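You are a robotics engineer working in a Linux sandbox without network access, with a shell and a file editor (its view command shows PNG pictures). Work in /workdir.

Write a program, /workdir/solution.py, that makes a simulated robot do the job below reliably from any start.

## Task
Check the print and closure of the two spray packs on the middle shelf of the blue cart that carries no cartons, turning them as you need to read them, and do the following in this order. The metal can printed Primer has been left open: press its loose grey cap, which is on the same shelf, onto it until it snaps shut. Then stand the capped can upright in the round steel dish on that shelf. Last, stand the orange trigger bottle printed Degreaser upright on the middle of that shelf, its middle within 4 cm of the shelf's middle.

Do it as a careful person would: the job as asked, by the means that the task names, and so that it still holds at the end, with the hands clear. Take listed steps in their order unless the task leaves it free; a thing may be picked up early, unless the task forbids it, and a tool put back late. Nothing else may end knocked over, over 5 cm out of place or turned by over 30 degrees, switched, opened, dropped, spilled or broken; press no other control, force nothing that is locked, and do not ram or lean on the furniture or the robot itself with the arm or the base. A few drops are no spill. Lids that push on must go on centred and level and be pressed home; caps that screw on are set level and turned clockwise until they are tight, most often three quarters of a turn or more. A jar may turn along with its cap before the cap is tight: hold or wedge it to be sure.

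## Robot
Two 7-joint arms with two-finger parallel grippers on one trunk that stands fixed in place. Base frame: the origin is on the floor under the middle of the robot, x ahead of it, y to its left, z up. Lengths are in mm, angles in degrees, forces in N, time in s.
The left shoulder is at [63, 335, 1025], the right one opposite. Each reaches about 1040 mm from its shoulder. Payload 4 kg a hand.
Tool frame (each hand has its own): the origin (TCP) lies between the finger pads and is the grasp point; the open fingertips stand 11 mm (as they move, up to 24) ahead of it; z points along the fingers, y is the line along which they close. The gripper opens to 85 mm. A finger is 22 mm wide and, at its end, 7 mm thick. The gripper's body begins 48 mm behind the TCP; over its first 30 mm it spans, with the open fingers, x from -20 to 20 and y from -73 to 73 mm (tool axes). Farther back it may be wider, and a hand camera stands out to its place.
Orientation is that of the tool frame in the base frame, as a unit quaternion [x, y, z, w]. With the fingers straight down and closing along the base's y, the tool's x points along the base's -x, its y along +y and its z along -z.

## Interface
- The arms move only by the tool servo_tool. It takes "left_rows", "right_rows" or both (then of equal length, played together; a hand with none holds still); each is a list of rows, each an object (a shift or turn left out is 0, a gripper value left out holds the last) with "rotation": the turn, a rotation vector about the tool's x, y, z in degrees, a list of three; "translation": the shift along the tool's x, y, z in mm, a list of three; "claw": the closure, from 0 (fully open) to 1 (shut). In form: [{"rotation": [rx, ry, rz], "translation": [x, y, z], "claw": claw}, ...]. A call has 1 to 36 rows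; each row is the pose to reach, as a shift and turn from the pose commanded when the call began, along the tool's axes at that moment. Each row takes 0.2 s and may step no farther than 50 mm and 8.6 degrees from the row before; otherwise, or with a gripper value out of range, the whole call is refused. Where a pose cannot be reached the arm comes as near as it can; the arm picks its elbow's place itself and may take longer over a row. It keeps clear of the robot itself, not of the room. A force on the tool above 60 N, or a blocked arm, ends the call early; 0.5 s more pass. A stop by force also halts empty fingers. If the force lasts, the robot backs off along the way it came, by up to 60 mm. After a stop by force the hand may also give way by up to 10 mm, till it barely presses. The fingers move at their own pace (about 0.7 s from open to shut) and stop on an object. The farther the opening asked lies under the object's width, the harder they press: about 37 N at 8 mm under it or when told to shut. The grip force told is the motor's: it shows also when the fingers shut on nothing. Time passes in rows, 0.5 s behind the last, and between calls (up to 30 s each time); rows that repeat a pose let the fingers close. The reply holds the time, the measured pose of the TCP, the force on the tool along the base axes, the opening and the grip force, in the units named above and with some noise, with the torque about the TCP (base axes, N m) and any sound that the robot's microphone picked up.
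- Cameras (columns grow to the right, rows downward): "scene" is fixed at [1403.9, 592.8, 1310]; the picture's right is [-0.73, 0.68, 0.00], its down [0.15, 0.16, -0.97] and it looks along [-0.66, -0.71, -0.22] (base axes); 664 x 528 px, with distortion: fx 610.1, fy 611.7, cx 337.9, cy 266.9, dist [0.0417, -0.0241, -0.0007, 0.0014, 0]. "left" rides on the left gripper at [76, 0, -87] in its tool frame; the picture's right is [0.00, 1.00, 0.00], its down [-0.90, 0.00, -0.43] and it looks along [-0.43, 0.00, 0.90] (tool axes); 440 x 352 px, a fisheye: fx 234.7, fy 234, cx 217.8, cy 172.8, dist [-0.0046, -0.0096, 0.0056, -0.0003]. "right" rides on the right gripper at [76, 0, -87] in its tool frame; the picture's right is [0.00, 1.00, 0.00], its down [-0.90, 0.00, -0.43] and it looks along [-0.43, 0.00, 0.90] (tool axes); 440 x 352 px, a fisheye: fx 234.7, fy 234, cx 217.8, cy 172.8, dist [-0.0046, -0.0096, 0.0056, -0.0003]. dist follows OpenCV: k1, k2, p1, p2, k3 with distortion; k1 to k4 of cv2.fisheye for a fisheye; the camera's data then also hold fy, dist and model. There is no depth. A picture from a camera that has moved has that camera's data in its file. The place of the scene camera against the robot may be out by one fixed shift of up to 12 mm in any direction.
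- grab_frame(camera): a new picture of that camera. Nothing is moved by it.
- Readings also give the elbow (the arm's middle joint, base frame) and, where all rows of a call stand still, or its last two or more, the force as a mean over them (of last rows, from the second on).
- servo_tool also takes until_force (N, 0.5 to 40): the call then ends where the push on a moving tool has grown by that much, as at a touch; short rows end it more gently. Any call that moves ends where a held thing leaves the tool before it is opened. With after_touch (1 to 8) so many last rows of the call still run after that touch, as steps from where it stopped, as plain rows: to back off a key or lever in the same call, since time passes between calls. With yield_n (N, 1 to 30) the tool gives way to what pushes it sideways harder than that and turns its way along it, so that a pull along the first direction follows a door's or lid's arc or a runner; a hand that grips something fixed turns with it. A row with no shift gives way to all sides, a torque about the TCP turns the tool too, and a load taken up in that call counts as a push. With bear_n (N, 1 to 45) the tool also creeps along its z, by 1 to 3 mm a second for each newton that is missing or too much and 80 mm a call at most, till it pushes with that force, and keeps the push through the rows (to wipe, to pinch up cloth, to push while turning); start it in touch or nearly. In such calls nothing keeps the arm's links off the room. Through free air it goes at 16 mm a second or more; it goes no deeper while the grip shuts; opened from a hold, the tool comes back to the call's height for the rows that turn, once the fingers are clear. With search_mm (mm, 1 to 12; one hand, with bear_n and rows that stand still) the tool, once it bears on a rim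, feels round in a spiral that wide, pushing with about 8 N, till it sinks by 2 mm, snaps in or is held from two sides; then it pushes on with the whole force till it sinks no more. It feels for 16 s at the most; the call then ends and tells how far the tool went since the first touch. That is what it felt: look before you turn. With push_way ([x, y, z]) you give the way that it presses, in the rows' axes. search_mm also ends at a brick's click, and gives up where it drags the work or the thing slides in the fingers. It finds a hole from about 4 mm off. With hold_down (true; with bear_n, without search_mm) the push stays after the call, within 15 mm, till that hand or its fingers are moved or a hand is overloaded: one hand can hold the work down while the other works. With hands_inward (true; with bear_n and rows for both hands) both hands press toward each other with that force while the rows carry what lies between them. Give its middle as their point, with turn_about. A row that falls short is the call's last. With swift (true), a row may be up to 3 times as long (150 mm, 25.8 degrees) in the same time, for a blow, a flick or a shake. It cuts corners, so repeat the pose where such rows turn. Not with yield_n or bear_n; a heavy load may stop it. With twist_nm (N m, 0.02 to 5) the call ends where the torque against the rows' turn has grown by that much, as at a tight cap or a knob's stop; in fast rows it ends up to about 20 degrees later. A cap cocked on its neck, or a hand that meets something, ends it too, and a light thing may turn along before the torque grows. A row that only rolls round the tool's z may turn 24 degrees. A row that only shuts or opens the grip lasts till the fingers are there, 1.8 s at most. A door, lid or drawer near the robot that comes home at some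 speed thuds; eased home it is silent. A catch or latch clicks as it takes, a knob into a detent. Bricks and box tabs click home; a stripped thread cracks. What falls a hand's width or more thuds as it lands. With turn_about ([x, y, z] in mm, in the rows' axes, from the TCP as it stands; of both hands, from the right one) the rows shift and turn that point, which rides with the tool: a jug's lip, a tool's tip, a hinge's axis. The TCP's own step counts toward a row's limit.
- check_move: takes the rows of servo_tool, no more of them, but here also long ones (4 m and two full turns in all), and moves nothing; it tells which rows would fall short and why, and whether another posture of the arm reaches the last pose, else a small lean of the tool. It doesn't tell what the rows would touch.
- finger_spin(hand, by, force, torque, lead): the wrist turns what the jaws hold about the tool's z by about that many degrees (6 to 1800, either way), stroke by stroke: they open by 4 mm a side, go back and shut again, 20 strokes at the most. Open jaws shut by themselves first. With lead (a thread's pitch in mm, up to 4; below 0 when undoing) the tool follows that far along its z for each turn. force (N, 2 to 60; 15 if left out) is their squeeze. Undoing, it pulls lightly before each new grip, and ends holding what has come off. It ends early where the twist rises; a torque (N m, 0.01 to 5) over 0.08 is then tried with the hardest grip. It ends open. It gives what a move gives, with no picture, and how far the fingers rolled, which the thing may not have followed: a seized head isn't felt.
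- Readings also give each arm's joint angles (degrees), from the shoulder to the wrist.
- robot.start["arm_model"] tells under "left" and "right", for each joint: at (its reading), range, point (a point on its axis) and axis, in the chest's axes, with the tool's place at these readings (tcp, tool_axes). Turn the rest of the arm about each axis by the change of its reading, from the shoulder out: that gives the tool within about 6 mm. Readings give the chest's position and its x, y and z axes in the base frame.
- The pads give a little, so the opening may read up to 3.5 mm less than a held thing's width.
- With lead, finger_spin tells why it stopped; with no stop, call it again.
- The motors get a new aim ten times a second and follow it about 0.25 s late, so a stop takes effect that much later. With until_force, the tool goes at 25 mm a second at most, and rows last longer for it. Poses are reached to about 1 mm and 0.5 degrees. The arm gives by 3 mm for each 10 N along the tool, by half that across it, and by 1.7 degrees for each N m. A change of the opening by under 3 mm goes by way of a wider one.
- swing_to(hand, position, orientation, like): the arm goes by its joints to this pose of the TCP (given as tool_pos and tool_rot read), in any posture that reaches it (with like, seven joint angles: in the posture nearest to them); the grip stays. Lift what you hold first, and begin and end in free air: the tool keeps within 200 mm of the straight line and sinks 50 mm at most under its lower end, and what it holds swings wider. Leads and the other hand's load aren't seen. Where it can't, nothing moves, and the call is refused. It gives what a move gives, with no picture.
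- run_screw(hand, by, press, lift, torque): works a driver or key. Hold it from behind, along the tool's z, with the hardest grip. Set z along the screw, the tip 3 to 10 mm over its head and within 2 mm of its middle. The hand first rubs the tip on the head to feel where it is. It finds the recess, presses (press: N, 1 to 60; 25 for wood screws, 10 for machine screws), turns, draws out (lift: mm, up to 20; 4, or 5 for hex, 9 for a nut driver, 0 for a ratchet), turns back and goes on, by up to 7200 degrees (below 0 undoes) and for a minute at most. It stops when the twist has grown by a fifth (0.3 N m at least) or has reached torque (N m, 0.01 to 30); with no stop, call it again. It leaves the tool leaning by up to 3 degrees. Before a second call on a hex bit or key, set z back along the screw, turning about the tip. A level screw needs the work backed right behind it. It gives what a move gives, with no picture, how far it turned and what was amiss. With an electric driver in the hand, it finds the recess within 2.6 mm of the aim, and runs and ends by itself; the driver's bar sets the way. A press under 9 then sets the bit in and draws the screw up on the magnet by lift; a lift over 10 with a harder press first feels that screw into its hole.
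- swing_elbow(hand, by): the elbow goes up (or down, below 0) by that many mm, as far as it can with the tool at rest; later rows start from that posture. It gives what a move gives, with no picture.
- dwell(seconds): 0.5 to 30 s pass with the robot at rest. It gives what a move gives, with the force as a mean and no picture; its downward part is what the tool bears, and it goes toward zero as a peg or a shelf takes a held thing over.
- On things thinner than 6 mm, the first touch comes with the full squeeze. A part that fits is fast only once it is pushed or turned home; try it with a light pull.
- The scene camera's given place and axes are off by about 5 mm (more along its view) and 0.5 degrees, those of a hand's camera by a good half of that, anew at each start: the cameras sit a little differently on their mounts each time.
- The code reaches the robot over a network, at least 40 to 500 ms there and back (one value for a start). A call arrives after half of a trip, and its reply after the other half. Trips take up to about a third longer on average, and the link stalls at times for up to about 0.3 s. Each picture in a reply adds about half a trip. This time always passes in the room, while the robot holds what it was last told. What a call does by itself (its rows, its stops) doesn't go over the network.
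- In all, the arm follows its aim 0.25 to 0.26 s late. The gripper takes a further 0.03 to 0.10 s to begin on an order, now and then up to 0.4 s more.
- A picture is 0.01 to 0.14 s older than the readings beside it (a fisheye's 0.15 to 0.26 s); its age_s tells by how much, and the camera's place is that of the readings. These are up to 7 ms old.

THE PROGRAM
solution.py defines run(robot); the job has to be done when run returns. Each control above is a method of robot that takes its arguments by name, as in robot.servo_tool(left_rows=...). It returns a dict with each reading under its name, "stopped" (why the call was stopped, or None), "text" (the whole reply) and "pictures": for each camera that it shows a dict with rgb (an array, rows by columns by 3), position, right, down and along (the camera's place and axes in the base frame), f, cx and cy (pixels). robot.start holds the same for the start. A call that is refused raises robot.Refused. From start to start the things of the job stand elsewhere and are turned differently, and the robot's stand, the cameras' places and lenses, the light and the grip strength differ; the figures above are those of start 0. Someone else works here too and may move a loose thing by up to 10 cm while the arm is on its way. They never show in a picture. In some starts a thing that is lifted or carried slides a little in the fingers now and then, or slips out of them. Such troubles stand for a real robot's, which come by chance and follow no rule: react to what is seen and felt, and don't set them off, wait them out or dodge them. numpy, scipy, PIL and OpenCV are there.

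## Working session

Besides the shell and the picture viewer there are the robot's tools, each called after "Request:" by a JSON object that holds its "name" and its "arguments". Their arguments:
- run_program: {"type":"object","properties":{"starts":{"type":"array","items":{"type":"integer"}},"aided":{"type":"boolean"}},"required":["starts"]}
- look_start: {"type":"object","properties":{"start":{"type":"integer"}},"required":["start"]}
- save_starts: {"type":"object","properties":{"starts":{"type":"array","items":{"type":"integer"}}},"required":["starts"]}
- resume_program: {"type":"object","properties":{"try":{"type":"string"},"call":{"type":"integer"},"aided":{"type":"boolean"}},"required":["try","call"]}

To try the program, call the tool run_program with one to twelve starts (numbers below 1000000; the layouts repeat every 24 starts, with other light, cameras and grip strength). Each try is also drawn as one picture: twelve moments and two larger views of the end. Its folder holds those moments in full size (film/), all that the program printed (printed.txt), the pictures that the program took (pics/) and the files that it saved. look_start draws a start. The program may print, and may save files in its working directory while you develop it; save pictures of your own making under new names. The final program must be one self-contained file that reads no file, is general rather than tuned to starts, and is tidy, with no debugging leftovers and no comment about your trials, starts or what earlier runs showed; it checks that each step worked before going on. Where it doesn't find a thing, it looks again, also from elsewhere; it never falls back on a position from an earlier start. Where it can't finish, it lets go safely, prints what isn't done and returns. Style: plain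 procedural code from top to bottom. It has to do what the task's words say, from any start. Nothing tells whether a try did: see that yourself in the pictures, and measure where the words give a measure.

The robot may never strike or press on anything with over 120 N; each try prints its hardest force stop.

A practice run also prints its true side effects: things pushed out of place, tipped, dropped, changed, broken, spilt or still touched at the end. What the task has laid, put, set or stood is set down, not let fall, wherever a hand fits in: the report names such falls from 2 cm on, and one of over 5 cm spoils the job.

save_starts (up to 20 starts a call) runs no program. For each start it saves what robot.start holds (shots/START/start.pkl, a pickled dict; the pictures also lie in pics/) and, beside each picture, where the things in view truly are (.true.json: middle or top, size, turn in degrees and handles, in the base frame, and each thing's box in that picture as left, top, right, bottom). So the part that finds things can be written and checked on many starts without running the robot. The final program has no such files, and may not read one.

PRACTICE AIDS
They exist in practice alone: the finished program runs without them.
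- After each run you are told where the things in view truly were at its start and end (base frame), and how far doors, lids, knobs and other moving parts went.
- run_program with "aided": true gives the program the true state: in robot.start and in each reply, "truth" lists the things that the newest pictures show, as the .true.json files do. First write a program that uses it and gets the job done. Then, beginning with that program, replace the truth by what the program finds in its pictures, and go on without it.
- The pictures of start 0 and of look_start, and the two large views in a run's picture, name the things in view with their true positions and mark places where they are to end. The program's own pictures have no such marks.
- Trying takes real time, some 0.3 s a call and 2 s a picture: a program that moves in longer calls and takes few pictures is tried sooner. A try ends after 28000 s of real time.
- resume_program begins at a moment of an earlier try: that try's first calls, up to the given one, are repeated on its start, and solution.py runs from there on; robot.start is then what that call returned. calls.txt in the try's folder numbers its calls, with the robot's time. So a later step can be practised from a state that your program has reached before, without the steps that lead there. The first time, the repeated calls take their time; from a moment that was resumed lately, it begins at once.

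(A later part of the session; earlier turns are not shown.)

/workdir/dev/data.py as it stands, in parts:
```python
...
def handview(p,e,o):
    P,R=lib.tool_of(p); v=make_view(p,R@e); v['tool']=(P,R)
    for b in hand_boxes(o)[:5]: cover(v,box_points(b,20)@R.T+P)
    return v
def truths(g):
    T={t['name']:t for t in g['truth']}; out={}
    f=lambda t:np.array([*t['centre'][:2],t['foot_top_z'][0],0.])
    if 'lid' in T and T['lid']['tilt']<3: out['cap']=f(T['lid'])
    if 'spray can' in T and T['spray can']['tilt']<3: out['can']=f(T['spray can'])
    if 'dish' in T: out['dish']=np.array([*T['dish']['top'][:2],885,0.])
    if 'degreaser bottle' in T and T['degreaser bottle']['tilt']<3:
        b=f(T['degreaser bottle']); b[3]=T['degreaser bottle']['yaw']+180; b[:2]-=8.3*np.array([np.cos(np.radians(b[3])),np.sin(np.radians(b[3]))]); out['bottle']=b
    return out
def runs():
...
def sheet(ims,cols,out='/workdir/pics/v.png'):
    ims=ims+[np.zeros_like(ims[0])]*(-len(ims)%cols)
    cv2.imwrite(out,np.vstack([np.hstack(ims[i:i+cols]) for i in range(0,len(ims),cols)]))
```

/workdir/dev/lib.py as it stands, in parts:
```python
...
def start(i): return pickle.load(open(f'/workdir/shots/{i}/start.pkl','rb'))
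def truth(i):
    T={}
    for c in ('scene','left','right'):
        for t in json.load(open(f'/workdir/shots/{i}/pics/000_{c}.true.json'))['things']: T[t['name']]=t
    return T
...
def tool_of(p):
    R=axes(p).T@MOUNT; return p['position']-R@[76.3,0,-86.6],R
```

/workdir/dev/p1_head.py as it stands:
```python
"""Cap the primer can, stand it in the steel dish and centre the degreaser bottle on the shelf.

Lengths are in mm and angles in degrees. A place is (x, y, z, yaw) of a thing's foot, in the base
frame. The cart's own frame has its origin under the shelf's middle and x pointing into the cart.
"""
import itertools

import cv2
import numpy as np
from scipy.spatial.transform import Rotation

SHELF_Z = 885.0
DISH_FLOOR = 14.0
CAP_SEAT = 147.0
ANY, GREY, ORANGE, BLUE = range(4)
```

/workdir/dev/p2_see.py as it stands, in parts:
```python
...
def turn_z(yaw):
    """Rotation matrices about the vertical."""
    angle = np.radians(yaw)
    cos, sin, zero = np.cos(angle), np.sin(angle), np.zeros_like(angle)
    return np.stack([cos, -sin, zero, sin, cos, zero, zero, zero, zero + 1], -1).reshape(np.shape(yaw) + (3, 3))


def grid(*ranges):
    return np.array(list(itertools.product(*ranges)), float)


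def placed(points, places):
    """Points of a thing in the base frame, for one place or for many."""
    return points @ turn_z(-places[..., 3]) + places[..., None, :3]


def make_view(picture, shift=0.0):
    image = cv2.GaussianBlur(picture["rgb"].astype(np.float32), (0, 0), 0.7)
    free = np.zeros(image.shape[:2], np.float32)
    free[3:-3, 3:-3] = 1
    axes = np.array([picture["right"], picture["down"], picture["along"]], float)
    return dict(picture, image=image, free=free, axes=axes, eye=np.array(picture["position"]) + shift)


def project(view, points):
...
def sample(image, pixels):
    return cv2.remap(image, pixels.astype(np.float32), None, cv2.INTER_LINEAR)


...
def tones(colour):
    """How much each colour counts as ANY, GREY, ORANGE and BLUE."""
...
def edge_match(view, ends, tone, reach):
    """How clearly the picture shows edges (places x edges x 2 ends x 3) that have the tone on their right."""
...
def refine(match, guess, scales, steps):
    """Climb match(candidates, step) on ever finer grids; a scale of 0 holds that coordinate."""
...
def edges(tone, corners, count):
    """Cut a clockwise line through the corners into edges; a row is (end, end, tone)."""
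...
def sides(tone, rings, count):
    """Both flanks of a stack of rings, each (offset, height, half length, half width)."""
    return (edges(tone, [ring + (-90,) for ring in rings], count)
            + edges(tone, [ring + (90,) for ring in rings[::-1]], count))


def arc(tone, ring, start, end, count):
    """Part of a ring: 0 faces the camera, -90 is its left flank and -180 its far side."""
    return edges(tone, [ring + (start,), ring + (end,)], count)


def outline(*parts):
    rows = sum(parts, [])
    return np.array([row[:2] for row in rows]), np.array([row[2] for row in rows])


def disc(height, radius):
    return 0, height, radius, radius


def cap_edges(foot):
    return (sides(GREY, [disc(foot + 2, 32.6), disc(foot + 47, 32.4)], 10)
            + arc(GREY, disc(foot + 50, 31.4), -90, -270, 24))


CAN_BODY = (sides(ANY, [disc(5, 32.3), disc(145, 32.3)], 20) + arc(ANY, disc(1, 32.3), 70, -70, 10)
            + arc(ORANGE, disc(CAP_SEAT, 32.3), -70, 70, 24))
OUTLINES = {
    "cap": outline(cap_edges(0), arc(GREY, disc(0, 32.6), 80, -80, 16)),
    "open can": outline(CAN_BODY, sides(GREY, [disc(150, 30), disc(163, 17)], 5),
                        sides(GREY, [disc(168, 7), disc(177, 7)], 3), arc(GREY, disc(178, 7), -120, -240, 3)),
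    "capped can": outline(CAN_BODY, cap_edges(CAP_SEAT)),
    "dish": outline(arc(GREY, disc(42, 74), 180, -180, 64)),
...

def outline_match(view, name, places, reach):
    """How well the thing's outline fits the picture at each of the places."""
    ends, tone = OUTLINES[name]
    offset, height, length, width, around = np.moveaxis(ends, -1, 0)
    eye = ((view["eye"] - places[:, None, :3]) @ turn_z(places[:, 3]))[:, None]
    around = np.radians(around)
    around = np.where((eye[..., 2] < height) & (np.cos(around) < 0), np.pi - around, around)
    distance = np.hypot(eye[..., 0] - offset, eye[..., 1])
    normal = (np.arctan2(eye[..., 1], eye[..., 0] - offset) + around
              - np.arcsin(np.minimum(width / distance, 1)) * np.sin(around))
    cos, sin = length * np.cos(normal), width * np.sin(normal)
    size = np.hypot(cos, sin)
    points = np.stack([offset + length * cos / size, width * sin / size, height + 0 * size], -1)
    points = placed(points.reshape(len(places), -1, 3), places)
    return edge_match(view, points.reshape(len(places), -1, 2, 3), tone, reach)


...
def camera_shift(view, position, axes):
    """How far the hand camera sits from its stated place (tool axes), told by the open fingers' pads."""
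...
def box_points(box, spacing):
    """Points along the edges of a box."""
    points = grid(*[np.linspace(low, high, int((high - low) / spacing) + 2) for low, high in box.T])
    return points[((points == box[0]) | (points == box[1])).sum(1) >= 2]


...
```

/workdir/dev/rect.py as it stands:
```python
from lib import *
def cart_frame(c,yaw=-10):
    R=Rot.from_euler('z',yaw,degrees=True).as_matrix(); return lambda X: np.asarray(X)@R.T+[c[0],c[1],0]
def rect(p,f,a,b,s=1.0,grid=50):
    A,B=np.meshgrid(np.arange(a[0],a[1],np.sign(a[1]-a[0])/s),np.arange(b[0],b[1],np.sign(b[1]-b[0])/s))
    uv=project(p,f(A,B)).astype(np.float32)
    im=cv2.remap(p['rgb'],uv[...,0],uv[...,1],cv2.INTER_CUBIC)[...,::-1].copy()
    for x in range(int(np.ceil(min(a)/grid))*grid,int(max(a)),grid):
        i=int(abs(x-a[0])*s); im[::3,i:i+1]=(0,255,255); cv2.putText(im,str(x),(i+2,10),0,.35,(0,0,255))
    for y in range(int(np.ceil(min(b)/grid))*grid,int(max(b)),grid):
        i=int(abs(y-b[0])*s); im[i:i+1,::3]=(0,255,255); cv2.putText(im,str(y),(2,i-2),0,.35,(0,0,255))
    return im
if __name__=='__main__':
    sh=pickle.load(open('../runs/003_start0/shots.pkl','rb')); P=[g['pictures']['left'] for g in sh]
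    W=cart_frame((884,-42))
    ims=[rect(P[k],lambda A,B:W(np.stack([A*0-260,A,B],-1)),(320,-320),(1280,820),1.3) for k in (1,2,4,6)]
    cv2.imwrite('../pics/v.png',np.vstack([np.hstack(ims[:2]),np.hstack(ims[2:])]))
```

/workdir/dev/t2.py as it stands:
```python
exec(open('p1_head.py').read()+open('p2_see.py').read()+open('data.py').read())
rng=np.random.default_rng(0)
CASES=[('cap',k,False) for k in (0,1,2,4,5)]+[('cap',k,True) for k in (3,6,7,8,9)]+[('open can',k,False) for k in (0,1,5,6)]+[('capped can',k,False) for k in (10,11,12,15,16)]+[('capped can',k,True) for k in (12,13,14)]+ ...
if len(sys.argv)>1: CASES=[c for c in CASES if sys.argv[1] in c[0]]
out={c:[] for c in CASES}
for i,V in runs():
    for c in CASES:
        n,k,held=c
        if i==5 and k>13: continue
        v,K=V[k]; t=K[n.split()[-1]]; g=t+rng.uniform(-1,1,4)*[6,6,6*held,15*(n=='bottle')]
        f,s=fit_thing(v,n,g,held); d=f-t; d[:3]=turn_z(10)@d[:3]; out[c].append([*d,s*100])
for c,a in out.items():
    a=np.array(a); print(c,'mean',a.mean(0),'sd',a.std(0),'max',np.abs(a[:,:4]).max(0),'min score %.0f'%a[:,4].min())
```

View /workdir/pics/v.png

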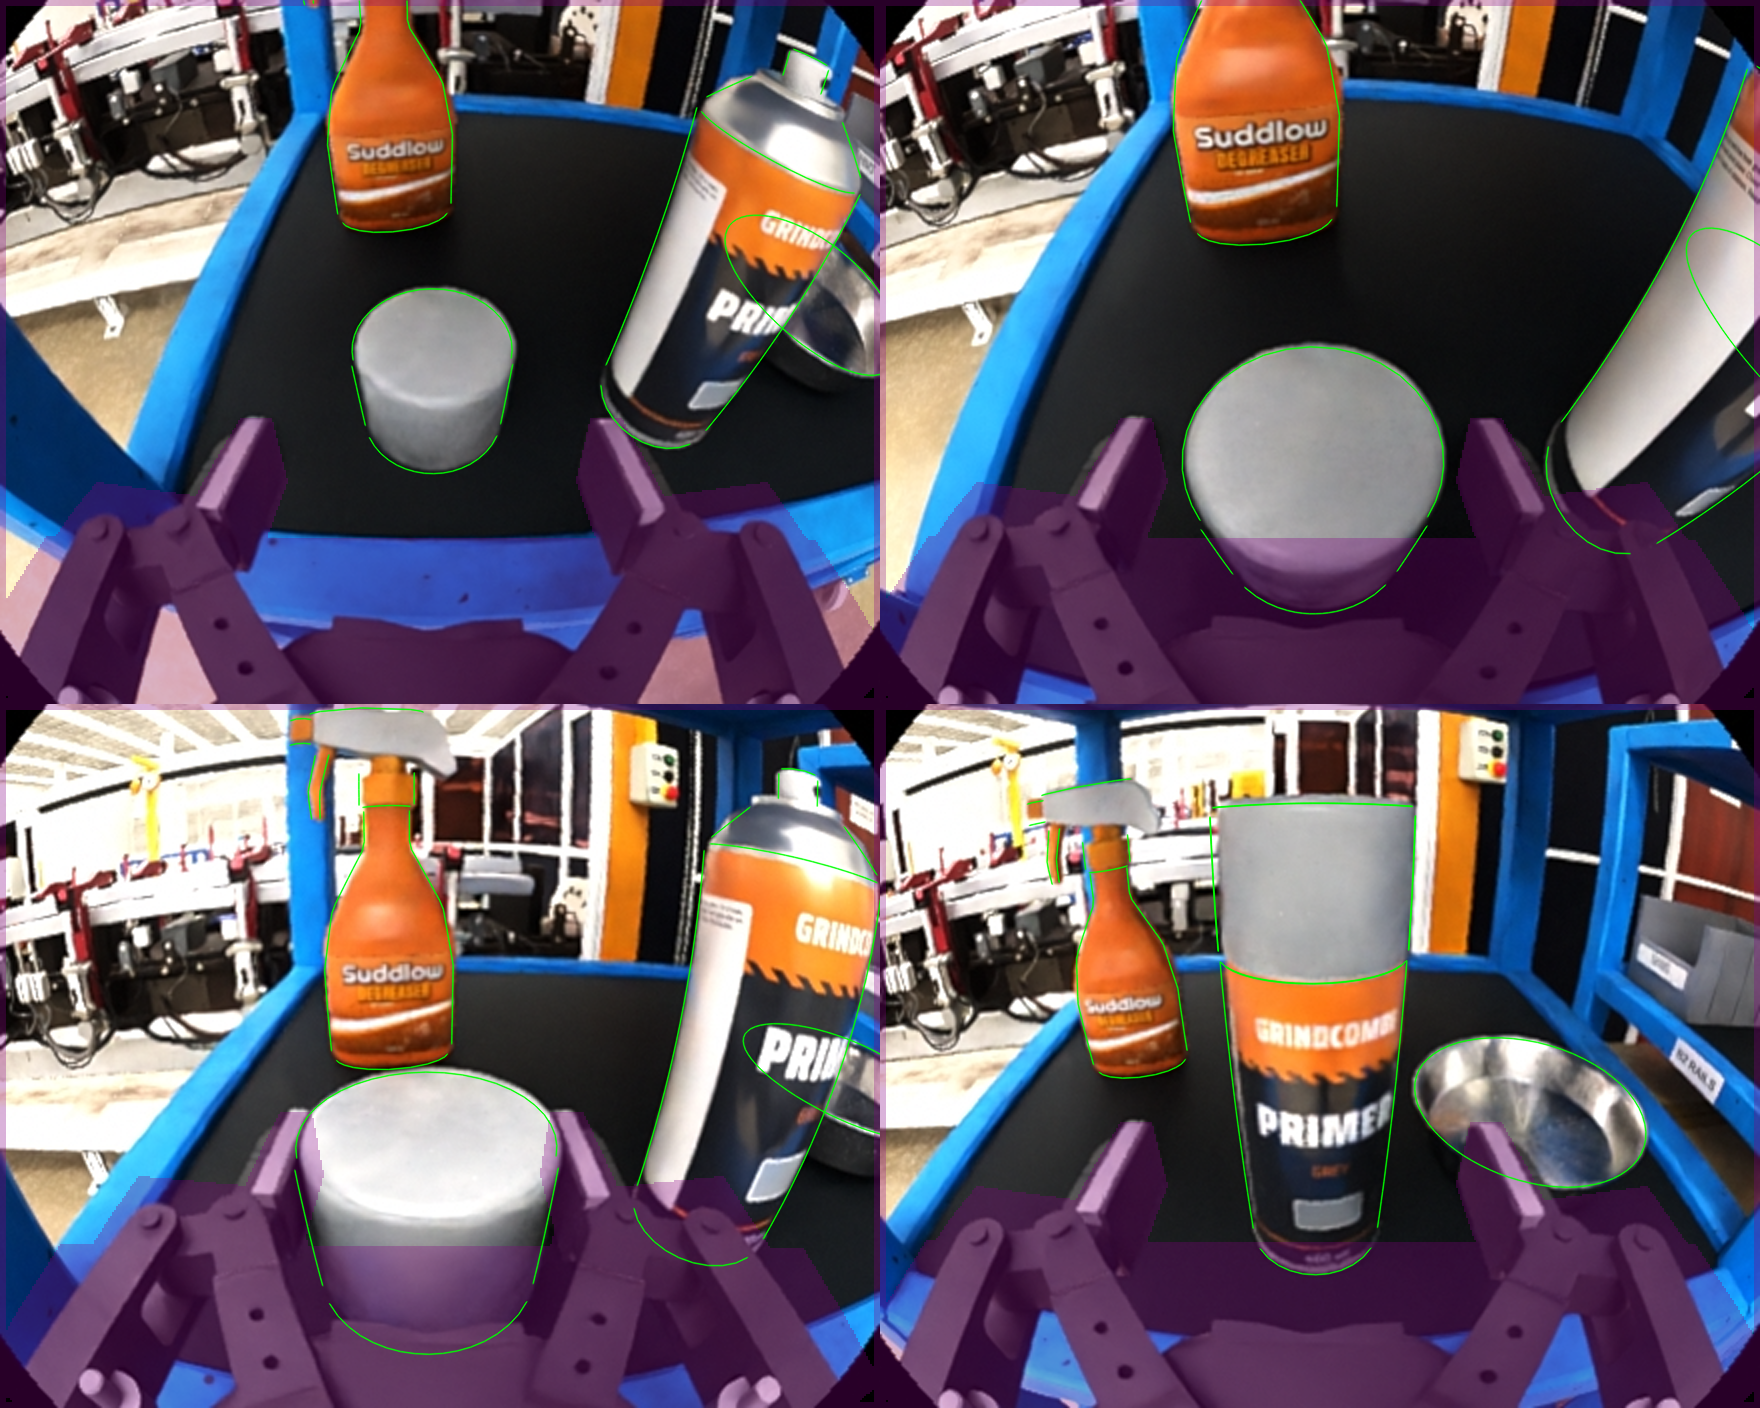

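```bash
cd /workdir/dev; sed -i 's/for b in hand_boxes(o)\[:5\]: cover(v,box_points(b,20)@R.T+P)/for b in hand_boxes(o)[:5]: cover(v,np.minimum(box_points(b,20),[12,999,999])@R.T+P)/' data.py
cat > t4.py <<'E'
exec(open('p1_head.py').read()+open('p2_see.py').read()+open('data.py').read())
RV=list(runs())
def tune(name,key,build,P,ks):
    D=[(V[k][0],V[k][1][key]) for i,V in RV for k in ks if not(i==5 and k>13) and not (i==10 and k>19)]
    J=grid([-.5,0,.5],[-.5,0,.5],[0],[0])
    def f(P):
        OUTLINES[name]=build(**P); return np.mean([outline_match(v,name,t+J,0.5).max() for v,t in D])
    best=f(P); print(name,best)
    for st in (1,1,.5,.5,.25):
        for k in P:
            for sg in (1,-1):
                while True:
                    Q=dict(P); Q[k]+=sg*st; s=f(Q)
                    if s>best: best,P=s,Q
                    else: break
    print(name,best,P)
tune('cap','cap',lambda r0,r1,rt,ht,rb,hb:outline(sides(GREY,[disc(2,r0),disc(44,r1)],10),arc(GREY,disc(ht,rt),-90,-270,24),arc(GREY,disc(hb,rb),80,-80,16)),dict(r0=32.6,r1=32,rt=31,ht=49.5,rb=32.6,hb=0),(0,1,2,3,4,5,6,9))
tune('open can','can',lambda r0,r1,rb,hb,hs,d0,d1,rn,hn:outline(sides(ANY,[disc(5,r0),disc(143,r1)],20),arc(ANY,disc(hb,rb),70,-70,10),arc(ORANGE,disc(hs,r1),-70,70,24),sides(GREY,[disc(150,d0),disc(161,d1)],5),sides(GREY,[disc(168,rn),disc(177,rn)],3),arc(GREY,disc(hn,rn),-120,-240,3)),dict(r0=32.3,r1=32.3,rb=32.3,hb=1,hs=145,d0=30,d1=19,rn=7,hn=178),(0,1,2,4,5,6))
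tune('capped can','can',lambda r0,r1,rb,hb,hs,c0,c1,ht:outline(sides(ANY,[disc(5,r0),disc(143,r1)],20),arc(ANY,disc(hb,rb),70,-70,10),arc(ORANGE,disc(hs,32.8),-70,70,24),sides(GREY,[disc(149,c0),disc(191,c1)],10),arc(GREY,disc(ht,29),-100,-260,16)),dict(r0=32.3,r1=32.3,rb=32.3,hb=1,hs=147,c0=32.6,c1=31.5,ht=197),(10,11,12,13,14,15,16))
tune('dish','dish',lambda rf,hf,rn,hn:outline(arc(GREY,disc(hf,rf),-90,-270,32),arc(GREY,disc(hn,rn),90,-90,32)),dict(rf=74,hf=42,rn=74,hn=42),(0,10,11,15,16))
tune('bottle','bottle',lambda a0,a1,a2,h2,h3,rn,ab,hb,rc,hc,t0,t1,t2,n0,n1,ht:outline(
        sides(ORANGE, [(0, 6, a0, 26), (0, 62, a1, 26), (0, h2, a2, 23), disc(h3, rn), disc(160, rn)], 26),
        arc(ORANGE, (0, hb, ab, 24), 70, -70, 10),
        sides(ORANGE, [disc(164, rc), disc(184, rc)], 4), arc(ORANGE, disc(hc, rc), 60, -60, 5),
        sides(ORANGE, [(t0, 157, 2.5, 4), (t1, 173, 3.5, 4), (t2, 197, 4, 4)], 7),
        arc(ORANGE, (51, n1, 7, 7), -120, -240, 3), arc(ORANGE, (51, n0, 7, 7), 60, -60, 3),
        arc(GREY, (12, ht, 34, 10), -120, -240, 6)),dict(a0=41,a1=41,a2=34,h2=100,h3=138,rn=13.5,ab=39,hb=1,rc=16.3,hc=162,t0=42,t1=43,t2=38,n0=204,n1=220,ht=224),(0,1,5,11,16,17,18,19,22))
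E
time python3 t4.py
```

```text
cap 0.48690665
cap 0.6240247 {'r0': 27.35, 'r1': 31, 'rt': 30.75, 'ht': 51.25, 'rb': 30.35, 'hb': 0.75}
open can 0.5033723
open can 0.5268355 {'r0': 31.549999999999997, 'r1': 31.549999999999997, 'rb': 33.55, 'hb': 2.25, 'hs': 144.75, 'd0': 30.25, 'd1': 23.25, 'rn': 6.25, 'hn': 178.25}
capped can 0.5513744
capped can 0.5876415 {'r0': 29.299999999999997, 'r1': 31.799999999999997, 'rb': 32.3, 'hb': -0.5, 'hs': 147, 'c0': 32.1, 'c1': 31.25, 'ht': 198.25}
dish 0.5392096
dish 0.5545158 {'rf': 74.75, 'hf': 42.75, 'rn': 74.25, 'hn': 42}
bottle 0.4805139
bottle 0.5280156 {'a0': 40.25, 'a1': 40.5, 'a2': 33, 'h2': 98.25, 'h3': 138.5, 'rn': 12.5, 'ab': 38, 'hb': 2, 'rc': 15.3, 'hc': 164, 't0': 41.75, 't1': 43.5, 't2': 37.25, 'n0': 207.5, 'n1': 221, 'ht': 221.75}
real	0m56.705s
user	0m55.462s
sys	0m1.313s
```

```bash
cd /workdir/dev; python3 - <<'E'
s=open('p2_see.py').read()
a=s.index('def cap_edges'); b=s.index('def outline_match')
s=s[:a]+'''CAN_BODY = sides(ANY, [disc(5, 31.5), disc(143, 31.7)], 20) + arc(ANY, disc(0.5, 32.5), 70, -70, 10)
OUTLINES = {
    "cap": outline(sides(GREY, [disc(2, 31), disc(44, 31)], 8), arc(GREY, disc(51, 30.8), -80, -280, 28),
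                   arc(GREY, disc(0.5, 31), 70, -70, 14)),
    "open can": outline(CAN_BODY, arc(ORANGE, disc(144.8, 31.7), -70, 70, 24),
                        sides(GREY, [disc(150, 30.2), disc(161, 23)], 4),
                        sides(GREY, [disc(168, 6.3), disc(177, 6.3)], 3), arc(GREY, disc(178, 6.3), -120, -240, 3)),
    "capped can": outline(CAN_BODY, arc(ORANGE, disc(CAP_SEAT, 32.8), -70, 70, 24),
                          sides(GREY, [disc(149, 32.1), disc(191, 31.2)], 10), arc(GREY, disc(198.2, 29), -100, -260, 16)),
    "dish": outline(arc(GREY, disc(42.4, 74.5), 180, -180, 64)),
    "bottle": outline(
        sides(ORANGE, [(0, 6, 40.3, 25.5), (0, 62, 40.5, 25.5), (0, 98, 33, 22.5), disc(138.5, 12.5), disc(160, 12.5)], 26),
        arc(ORANGE, (0, 2, 38, 24), 70, -70, 10),
        sides(ORANGE, [disc(165, 15.3), disc(184, 15.3)], 4), arc(ORANGE, disc(164, 15.3), 60, -60, 5),
        sides(ORANGE, [(41.8, 157, 2.5, 4), (43.5, 173, 3.5, 4), (37.3, 197, 4, 4)], 7),
        arc(ORANGE, (51, 221, 7, 7), -120, -240, 3), arc(ORANGE, (51, 207, 7, 7), 60, -60, 3),
        arc(GREY, (12, 222, 34, 10), -120, -240, 6)),
}


'''+s[b:]
open('p2_see.py','w').write(s)
E
sed -i "s/if 'lid' in T and T\['lid'\]\['tilt'\]<3/if 'lid' in T/" data.py; time python3 t2.py
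```

```text
('cap', 0, False) mean [ 0.6  1.3  0.   0.  71.6] sd [1.4 1.2 0.  0.  4.5] max [3.9 2.9 0.  0. ] min score 62
('cap', 1, False) mean [ 0.3  0.5  0.   0.  74.7] sd [0.7 0.9 0.  0.  4.1] max [1.5 2.5 0.  0. ] min score 67
('cap', 2, False) mean [ 1.   0.1  0.   0.  66.2] sd [0.7 0.6 0.  0.  5.2] max [2.8 1.  0.  0. ] min score 54
('cap', 4, False) mean [ 0.8  0.2  0.   0.  70.2] sd [0.6 0.8 0.  0.  2.5] max [1.9 1.6 0.  0. ] min score 65
('cap', 5, False) mean [ 0.1  0.   0.   0.  68.2] sd [1.1 0.9 0.  0.  2.2] max [1.8 1.5 0.  0. ] min score 64
('cap', 3, True) mean [ 3.1  0.1 -2.1  0.  60.4] sd [1.4 0.9 1.2 0.  2.1] max [5.6 1.4 3.9 0. ] min score 58
('cap', 6, True) mean [ 6.9  0.  -2.3  0.  56.8] sd [1.8 0.9 0.8 0.  1.7] max [9.8 1.6 3.3 0. ] min score 54
('cap', 7, True) mean [ 3.8 -0.1  3.   0.  47.1] sd [3.5 0.8 1.3 0.  2.5] max [9.8 1.8 5.3 0. ] min score 43
('cap', 8, True) mean [ 5.7  0.4  2.8  0.  46.2] sd [4.4 1.  1.8 0.  3.7] max [10.5  3.2  7.2  0. ] min score 38
('cap', 9, True) mean [ 8.5 -0.  -2.9  0.  38.4] sd [2.5 0.6 1.2 0.  2.8] max [11.5  0.9  5.3  0. ] min score 34
('open can', 0, False) mean [ 1.5  1.1  0.   0.  62. ] sd [1.2 1.  0.  0.  2.8] max [4.  2.7 0.  0. ] min score 56
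('open can', 1, False) mean [ 3.1 -1.1  0.   0.  64.8] sd [1.2 1.3 0.  0.  2. ] max [4.8 3.  0.  0. ] min score 62
('open can', 5, False) mean [ 3.7 -1.7  0.   0.  51.1] sd [2.2 1.9 0.  0.  2.5] max [6.  3.8 0.  0. ] min score 46
('open can', 6, False) mean [ 3.5 -0.9  0.   0.  53.8] sd [3.  2.2 0.  0.  4.7] max [9.6 4.9 0.  0. ] min score 46
('capped can', 10, False) mean [ 1.1  0.7  0.   0.  63.1] sd [1.2 0.6 0.  0.  1.3] max [3.3 1.7 0.  0. ] min score 62
('capped can', 11, False) mean [-1.1  0.5  0.   0.  61.3] sd [1.3 0.6 0.  0.  2.1] max [3.7 1.5 0.  0. ] min score 57
('capped can', 12, False) mean [ 0.7  0.2  0.   0.  58. ] sd [1.  0.8 0.  0.  3.4] max [2.4 1.3 0.  0. ] min score 54
('capped can', 15, False) mean [-1.3  0.4  0.   0.  60.5] sd [1.3 0.8 0.  0.  1.8] max [3.5 1.5 0.  0. ] min score 57
('capped can', 16, False) mean [-0.8  1.3  0.   0.  62. ] sd [2.4 1.2 0.  0.  2.9] max [6.8 3.4 0.  0. ] min score 57
('capped can', 12, True) mean [ 0.6  0.2  0.3  0.  61.3] sd [0.8 0.8 0.6 0.  2.7] max [1.9 1.2 1.3 0. ] min score 56
('capped can', 13, True) mean [ 1.  -0.   0.3  0.  57.3] sd [1.  0.7 0.3 0.  2.9] max [2.7 1.  0.7 0. ] min score 51
('capped can', 14, True) mean [ 0.7 -0.1  0.3  0.  59.6] sd [1.  0.8 0.4 0.  1.9] max [3.1 1.4 1.2 0. ] min score 56
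('dish', 0, False) mean [ 1.1  1.7  0.   0.  63.3] sd [1.7 0.9 0.  0.  9.5] max [3.5 3.3 0.  0. ] min score 47
('dish', 10, False) mean [ 1.9  1.1  0.   0.  52. ] sd [2.  1.  0.  0.  6.4] max [7.3 3.1 0.  0. ] min score 42
('dish', 11, False) mean [ 0.3  0.9  0.   0.  60.1] sd [1.  0.7 0.  0.  5.8] max [1.6 2.2 0.  0. ] min score 51
('dish', 15, False) mean [ 0.8  0.5  0.   0.  57.4] sd [1.1 0.9 0.  0.  2.4] max [3.2 2.  0.  0. ] min score 51
('dish', 16, False) mean [ 2.  -0.1  0.   0.  54.6] sd [4.6 3.7 0.  0.  8.7] max [16.  11.2  0.   0. ] min score 30
('bottle', 0, False) mean [-1.3 -0.2  0.   2.  58.2] sd [3.9 2.6 0.  3.  2.7] max [6.5 4.7 0.  6.6] min score 54
('bottle', 1, False) mean [ 0.6  0.8  0.  -0.3 54.7] sd [1.4 1.5 0.  1.7 2.3] max [2.6 4.2 0.  3.3] min score 49
('bottle', 16, False) mean [ 0.4  1.9  0.   0.2 57.5] sd [3.4 2.7 0.  2.8 2. ] max [5.6 6.3 0.  4.9] min score 54
('bottle', 17, False) mean [ 0.4  0.5  0.  -5.4 57.5] sd [1.1 0.7 0.  2.1 2.7] max [2.5 2.  0.  9.5] min score 53
('bottle', 18, False) mean [-0.3  0.3  0.   1.  40.2] sd [1.5 0.7 0.  1.6 1.9] max [2.6 1.5 0.  5.3] min score 37
('bottle', 21, False) mean [ 2.9  0.4  0.  11.3 36.7] sd [ 8.   1.5  0.  27.  10. ] max [26.7  3.8  0.  95.2] min score 6
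('bottle', 22, False) mean [ 1.7  3.7  0.  -1.2 54.3] sd [ 6.3 11.2  0.   3.6 14.5] max [21.5 39.   0.   6.4] min score 10
('bottle', 18, True) mean [-0.1  0.   0.7  3.1 41.8] sd [1.2 0.9 0.6 2.5 2. ] max [2.4 1.6 1.4 6.8] min score 39
('bottle', 19, True) mean [ 0.   0.1  0.4  2.8 41.6] sd [1.4 0.8 0.6 3.  2.8] max [2.3 1.3 1.4 7.2] min score 38
('bottle', 20, True) mean [ 0.4  0.8  0.3  2.2 39.1] sd [3.5 0.9 1.  3.5 3.3] max [10.9  2.8  1.8 10.9] min score 31
real	0m49.023s
user	0m47.191s
sys	0m0.477s
```

```bash
cd /workdir/dev; cat > v4.py <<'E'
from rect import *
ims=[]
for i,face in ((17,'l'),(4,'l'),(17,'f'),(5,'f')):
    s=start(i); c=truth(i)['left blue cart middle shelf']['top']; W=cart_frame(c); p=s['pictures']['scene']
    if face=='l': ims.append(rect(p,lambda A,B:W(np.stack([A,A*0+265,B],-1)),(320,-320),(1280,100),.7,50))
    else: ims.append(rect(p,lambda A,B:W(np.stack([A*0-260,A,B],-1)),(320,-320),(1280,100),.7,50))
cv2.imwrite('../pics/v.png',np.hstack(ims))
print([truth(i)['left blue cart middle shelf']['top'][:2] for i in range(24)])
E
python3 v4.py
```

```text
[[884.0, -42.0], [885.0, -24.0], [935.0, -114.0], [935.0, -225.0], [885.0, -209.0], [970.0, -42.0], [935.0, 24.0], [814.0, -42.0], [835.0, -104.0], [825.0, 8.0], [935.0, -206.0], [935.0, -67.0], [935.0, -185.0], [835.0, -158.0], [959.0, -92.0], [935.0, 84.0], [925.0, 8.0], [935.0, 108.0], [784.0, 58.0], [935.0, -124.0], [858.0, -42.0], [935.0, 101.0], [935.0, -121.0], [923.0, -42.0]]
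```

View /workdir/pics/v.png

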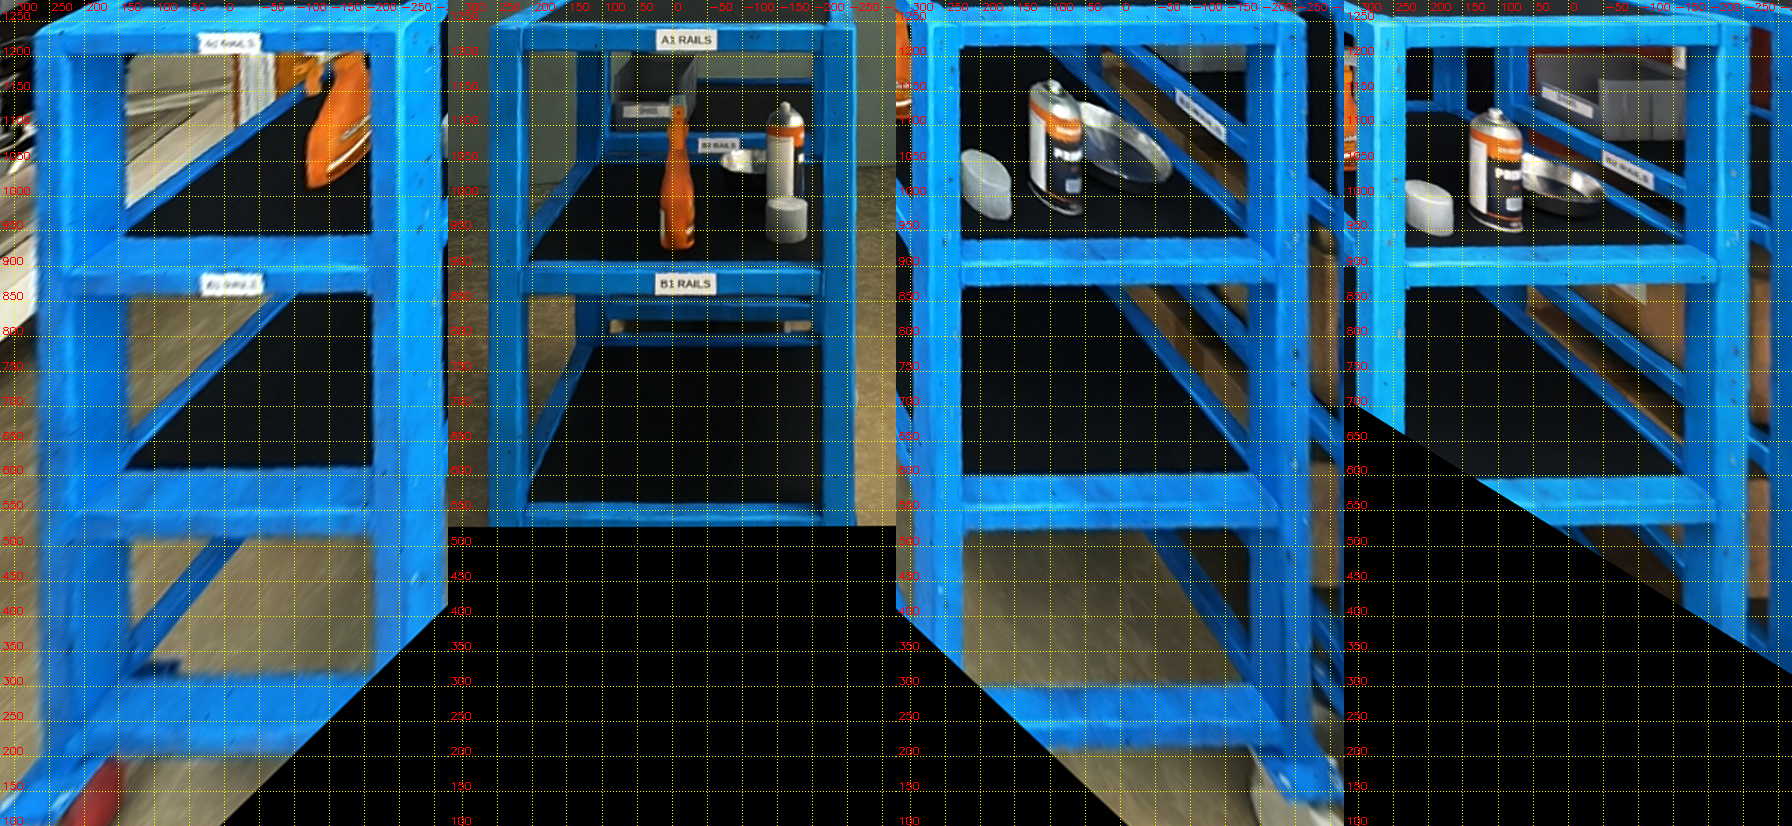

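```bash
cd /workdir/dev; cat > p2b_cart.py <<'E'

# ---------------------------------------------------------------- the carts

def cart_beams():
    posts = [[(x - 21, y - 22, 200), (x + 21, y + 22, 1238)] for x, y in grid((-240, 240), (-243, 243))]
    levels = ((205, 240), (520, 555), (861, 895), (1204, 1238))
    ends = [[(x - 20, -222, low), (x + 20, 222, high)] for x in (-240, 240) for low, high in levels]
    flanks = [[(-220, y - 21, low), (220, y + 21, high)] for y in (-243, 243) for low, high in levels]
    return np.array(posts + ends + flanks, float)


BEAMS = cart_beams()
CART_BOXES = np.concatenate([BEAMS[BEAMS[:, 1, 2] > 800], [[(-220, -222, 861), (220, 222, SHELF_Z)],
                                                          [(-220, -222, 1216), (220, 222, 1238)]]])
MAT_EDGES = outline(edges(BLUE, [(-220, 210, 895), (-220, -210, 895)], 40),
                    edges(BLUE, [(-260, -210, 862), (-260, 210, 862)], 30),
                    edges(BLUE, [(-190, -222, SHELF_Z), (200, -222, SHELF_Z)], 30),
                    edges(BLUE, [(220, -200, SHELF_Z), (220, 200, SHELF_Z)], 20),
                    edges(BLUE, [(200, 222, SHELF_Z), (-190, 222, SHELF_Z)], 30))


def find_carts(views):
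    """Places of the blue carts, from how much of a cart's frame falls on blue in the pictures."""
    maps = [(tones(view["image"])[BLUE] - 0.45) * view["free"] for view in views]
    cores = [np.linspace(*(beam + np.outer((1, -1), np.minimum((beam[1] - beam[0]) / 2, 22))), 7)[1:-1] for beam in BEAMS]
    skins = [box_points(beam + [[3], [-3]], 80) for beam in BEAMS]

    def match(places, parts):
        points = placed(np.concatenate(parts), places)
        return sum(sample(blue, project(view, points)).mean(1) for view, blue in zip(views, maps))

    places = grid(np.arange(620, 1260, 20), np.arange(-1000, 900, 20), [0], np.arange(-42, 43, 6))
    scores = np.concatenate([match(part, cores) for part in np.array_split(places, 40)])
    carts = []
    while scores.max() > 0.1 and len(carts) < 2:
        cart, _ = refine(lambda near, _: match(near, skins), places[scores.argmax()], (1, 1, 0, 0.25), (10, 5, 2.5))
        print(round(scores.max(),2),end=' ')
        carts.append(cart)
        scores[np.linalg.norm(places[:, :2] - cart[:2], axis=1) < 500] = 0
    return carts


def carton_share(views, cart):
    """The share of the cart's lower shelf that shows cardboard instead of the black mat."""
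    points = placed(grid(np.linspace(-190, 0, 12), np.linspace(-170, 170, 20), [548]), cart)[None]
    card = shown = 0
    for view in views:
        pixels = project(view, points)
        colour, seen = sample(view["image"], pixels), sample(view["free"], pixels)
        seen *= 1 - tones(colour)[BLUE]
        card += (seen * (colour[..., 0] > 1.15 * colour[..., 2] + 10)).sum()
        shown += seen.sum()
    return (card + 5) / (shown + 10)


def fit_cart(view, cart):
    """The cart's place to a few mm, from the blue rails around the mat."""
    ends, tone = MAT_EDGES

    def match(places, step):
        return edge_match(view, placed(ends.reshape(-1, 3), places).reshape(len(places), -1, 2, 3), tone, step)

    return refine(match, cart, (1, 1, 0, 0.25), (10, 5, 2.5, 1.2, 0.6))

E
cat > t5.py <<'E'
exec(open('p1_head.py').read()+open('p2_see.py').read()+open('p2b_cart.py').read()+open('data.py').read())
RV=dict(runs())
for i in range(24):
    s=lib.start(i); c=np.array([*lib.truth(i)['left blue cart middle shelf']['top'][:2],0,-10.]); V=[make_view(s['pictures']['scene'])]
    for h in ('left','right'):
        p=s['pictures'][h]; V.append(handview(p,camera_shift(make_view(p),*lib.tool_of(p))[0],85))
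    t=time.time(); C=find_carts(V); t=time.time()-t
    C.sort(key=lambda k:carton_share(V,k))
    rel=lambda k:np.r_[turn_z(10)@(k-c)[:3],k[3]+10][[0,1,3]]
    print(i,*[(rel(k),round(float(carton_share(V,k)),2)) for k in C],'%.1fs'%t,end=' ')
    if i in RV:
        f,q=fit_cart(RV[i][0][0],C[0]); print('fine',rel(f),round(q,2),end='')
    print()
E
time python3 t5.py
```

```text
0.73 0.46 0 (array([ -1.2, -16. ,  -2.6]), 0.01) (array([  17.9, -657.4,    0.5]), 0.65) 1.9s 
0.56 0.4 1 (array([ -4.6, -17.1,  -0.1]), 0.01) (array([   4.9, -675.4,   -4.5]), 0.57) 1.6s 
0.64 0.46 2 (array([-8.5,  5.1,  3. ]), 0.01) (array([  24.8, -659.2,   -0.1]), 0.6) 1.6s fine [-0.9 26.9  1.1] 0.45
0.73 0.69 3 (array([-7.8,  1.2,  0.9]), 0.01) (array([  14.4, -657.5,    0.5]), 0.62) 1.9s fine [ -0.3 -19.6  -0.2] 0.48
0.63 0.5 4 (array([-4.3, -4.3, -0.8]), 0.01) (array([  13.8, -668.8,   -1.4]), 0.48) 1.7s fine [ -0.9 -20.2   0.8] 0.47
0.51 0.5 5 (array([ 0.1, -0.5,  1.1]), 0.01) (array([  32.1, -657.4,   -0.1]), 0.75) 1.7s fine [ -2.  -17.4   0.2] 0.46
0.55 0.42 6 (array([-8.4,  4.6,  2.8]), 0.01) (array([  28.3, -664.2,    0.9]), 0.61) 1.8s 
0.69 0.46 7 (array([ -4.6, -11.5,  -0.5]), 0.01) (array([  17.5, -654.9,    0.2]), 0.46) 1.9s fine [ -1.4 -18.4  -0. ] 0.49
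0.55 0.49 8 (array([-5.9, -9.7,  1.1]), 0.01) (array([  21.5, -654.7,    0.9]), 0.39) 1.6s fine [ -1.9 -17.9   0.5] 0.49
0.68 0.47 9 (array([-3.5, -8.7, -1. ]), 0.01) (array([ 249.4, -593.7,   39. ]), 0.45) 1.9s fine [ -2.2 -16.1   0.2] 0.44
0.48 0.48 10 (array([-13.8,   6.2,   3. ]), 0.01) (array([  23.8, -667.5,   -0.8]), 0.75) 1.8s fine [-1.1 28.1  0. ] 0.47
0.55 0.41 11 (array([ 5.4, -2.1,  3. ]), 0.01) (array([  21.2, -494.3,    1.8]), 0.53) 1.8s 
0.61 0.39 12 (array([-6.1, -8.7,  2.4]), 0.01) (array([  19.7, -659.1,    0.2]), 0.64) 1.8s 
0.52 0.48 13 (array([ -9.8, -16.5,  -0.8]), 0.01) (array([  18.8, -653.7,    1.1]), 0.39) 1.7s fine [ -0.2 -16.6   0.7] 0.48
0.6 0.48 14 (array([-3. , -6.1,  2.4]), 0.01) (array([ 287.9, -561.5,   45.4]), 0.53) 1.7s 
0.38 0.25 15 (array([-4.2, -4.8,  0.5]), 0.01) (array([  21.3, -667.9,    0.5]), 0.56) 1.6s fine [  0.7 -18.5   0. ] 0.41
0.54 0.38 16 (array([-0.3,  2. ,  1.1]), 0.01) (array([  18.2, -664.9,   -0.8]), 0.72) 1.8s 
0.7 0.46 17 (array([ 0.5, -3. ,  1.5]), 0.01) (array([  26.1, -666.1,   -0.1]), 0.72) 1.9s fine [-2.7 22.7  0.2] 0.47
0.6 0.54 18 (array([-0.1, -8.1,  0.5]), 0.01) (array([  25.3, -656.1,    0.5]), 0.64) 1.5s fine [-1.1 22.8  0.5] 0.47
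0.55 0.33 19 (array([-2.7,  1. , -0.8]), 0.01) (array([  27. , -671.5,   -1.4]), 0.68) 1.7s 
0.55 0.44 20 (array([ -7.6, -17.1,  -1.4]), 0.01) (array([  17.9, -680.2,   -3.2]), 0.63) 1.6s 
0.52 0.46 21 (array([-15.8, -11.4,  -5.1]), 0.01) (array([  23.7, -667. ,   -1. ]), 0.78) 1.7s 
0.46 0.41 22 (array([-7.1, -2.8,  1.8]), 0.01) (array([  23.3, -665.1,   -2.6]), 0.71) 1.7s 
0.53 0.44 23 (array([ -1.1, -10.9,   1.1]), 0.01) (array([  26.3, -655.9,    0.5]), 0.72) 1.6s 
real	1m8.038s
user	1m5.115s
sys	0m4.743s
```

```bash
cd /workdir/dev; cat > t6.py <<'E'
exec(open('p1_head.py').read()+open('p2_see.py').read()+open('p2b_cart.py').read()+open('data.py').read())
from rect import rect,cart_frame
RV=dict(runs()); ims=[]
for i,k,z in ((7,0,895),(3,0,895),(7,16,895)):
    v=RV[i][k][0]; p=dict(v,position=v['eye']); W=cart_frame(lib.truth(i)['left blue cart middle shelf']['top'])
    ims.append(rect(p,lambda A,B:W(np.stack([B,A,A*0+z],-1)),(300,-300),(300,-300),1.0,50))
for i,k,u in ((7,0,-220),(3,0,-220),(7,10,220)):
    v=RV[i][k][0]; p=dict(v,position=v['eye']); W=cart_frame(lib.truth(i)['left blue cart middle shelf']['top'])
    ims.append(rect(p,lambda A,B:W(np.stack([A*0+u,A,B],-1)),(300,-300),(1300,700),1.0,50))
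sheet(ims,3)
E
python3 t6.py
```

```text
(no output)
```

View /workdir/pics/v.png

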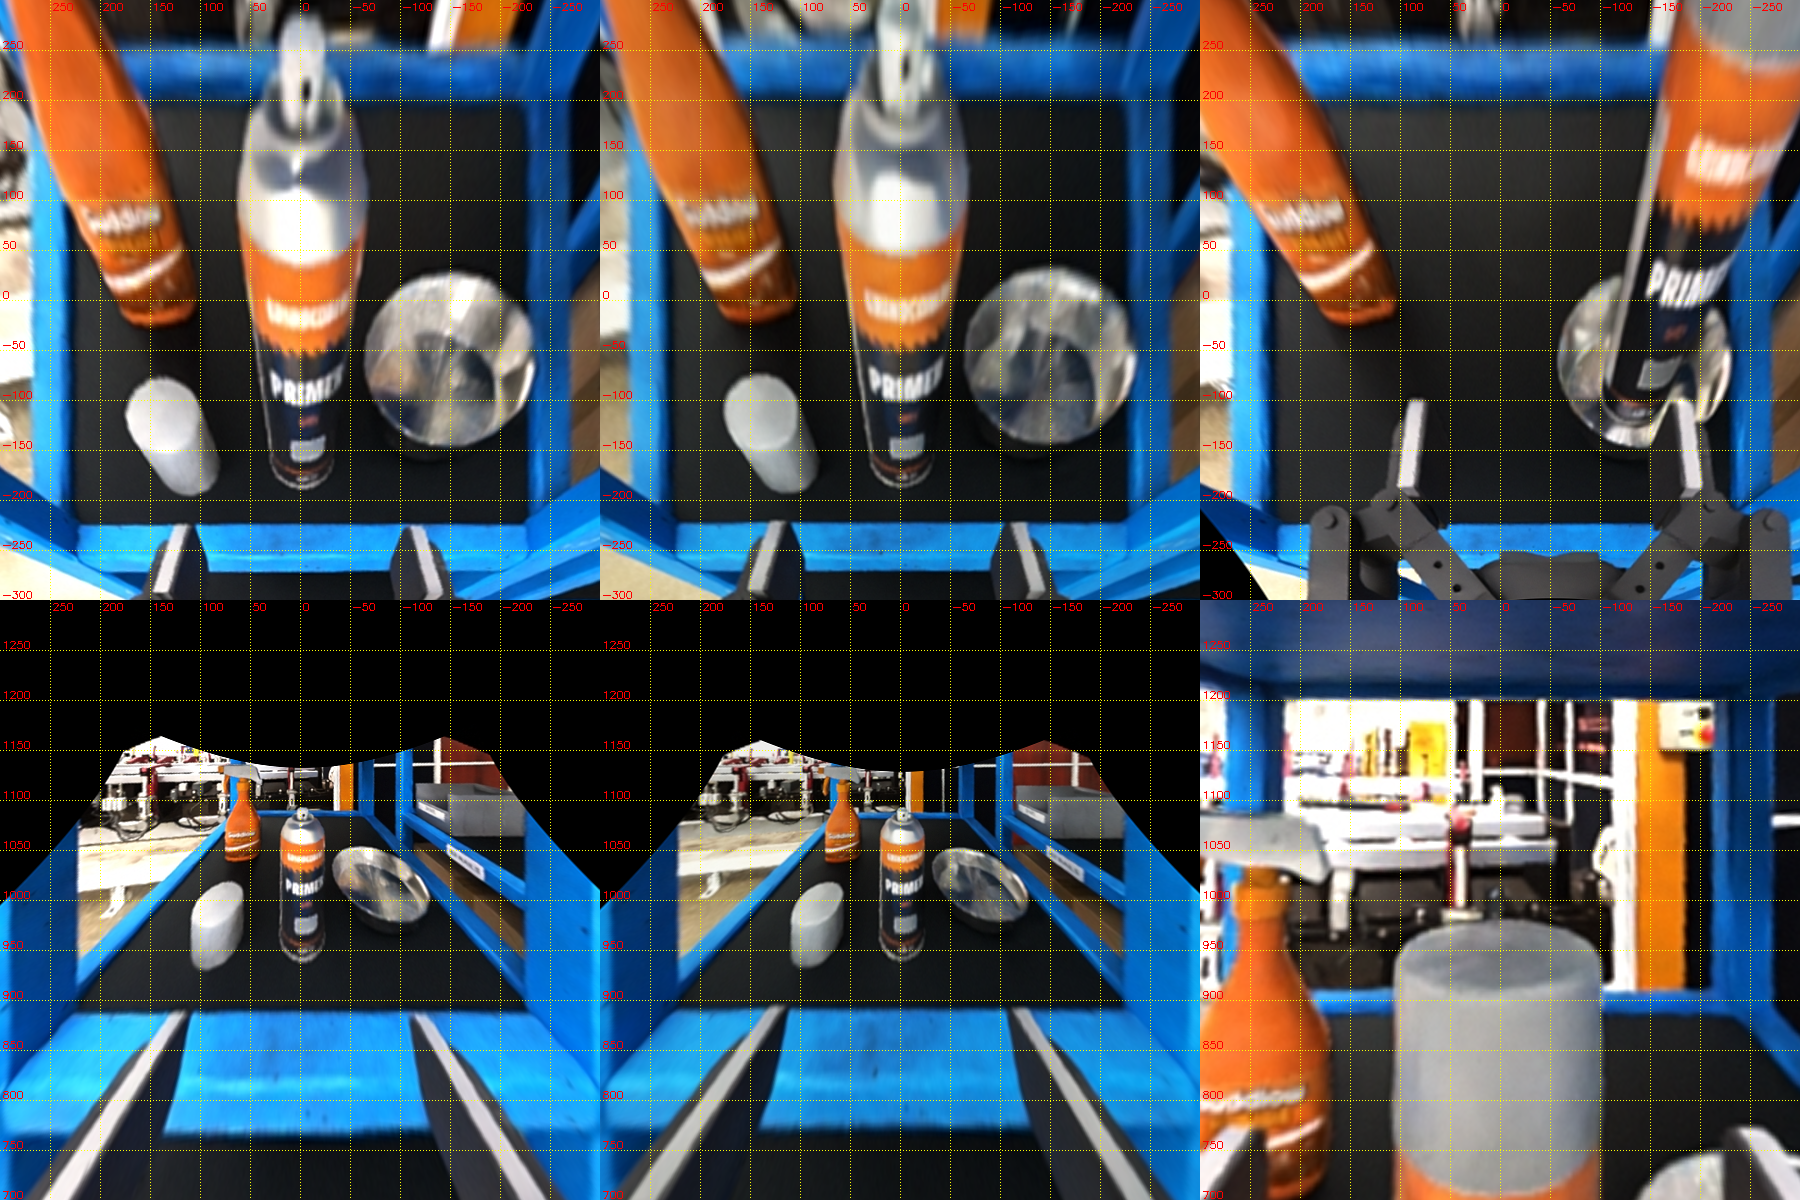

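```bash
cd /workdir/dev; cat > t7.py <<'E'
exec(open('p1_head.py').read()+open('p2_see.py').read()+open('p2b_cart.py').read()+open('data.py').read())
RV=dict(runs())
cart=lambda i:np.array([*lib.truth(i)['left blue cart middle shelf']['top'][:2],0,-10.])
def scan(name,build,vals):
    out=[]
    for i in RV:
        for k in (0,16):
            if i==5 and k==16: continue
            sc=[]
            for x in vals:
                ends,tone=outline(build(x)); sc.append(edge_match(RV[i][k][0],placed(ends.reshape(-1,3),cart(i)).reshape(1,-1,2,3),tone,.5)[0])
            out.append(vals[np.argmax(sc)])
    print(name,np.median(out),np.std(out))
A=np.arange(190,290,.5)
scan('front top',lambda a:edges(BLUE,[(-a,210,895),(-a,-210,895)],40),A)
scan('front low',lambda a:edges(BLUE,[(-a,-210,862),(-a,210,862)],40),A)
scan('right',lambda a:edges(BLUE,[(200,-a,885),(-190,-a,885)][::-1],40),A)
scan('left',lambda a:edges(BLUE,[(200,a,885),(-190,a,885)],40),A)
scan('right r',lambda a:edges(BLUE,[(200,-a,885),(-190,-a,885)],40),A)
scan('left r',lambda a:edges(BLUE,[(200,a,885),(-190,a,885)][::-1],40),A)
scan('back',lambda a:edges(BLUE,[(a,-200,885),(a,200,885)],40),A)
scan('post l',lambda a:edges(BLUE,[(-220,a,1040),(-220,a,930)],40),A)
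scan('post r',lambda a:edges(BLUE,[(-220,-a,930),(-220,-a,1040)],40),A)
E
python3 t7.py
```

```text
front top 223.0 2.2090636461669986
front low 204.5 6.647127952650196
right 239.0 7.330182057637424
left 249.0 3.3311271842396444
right r 278.5 1.5576507928411178
left r 281.0 3.17167878477623
back 229.0 6.026877418511958
post l 223.5 3.4741823914735614
post r 224.0 24.4053861544114
```

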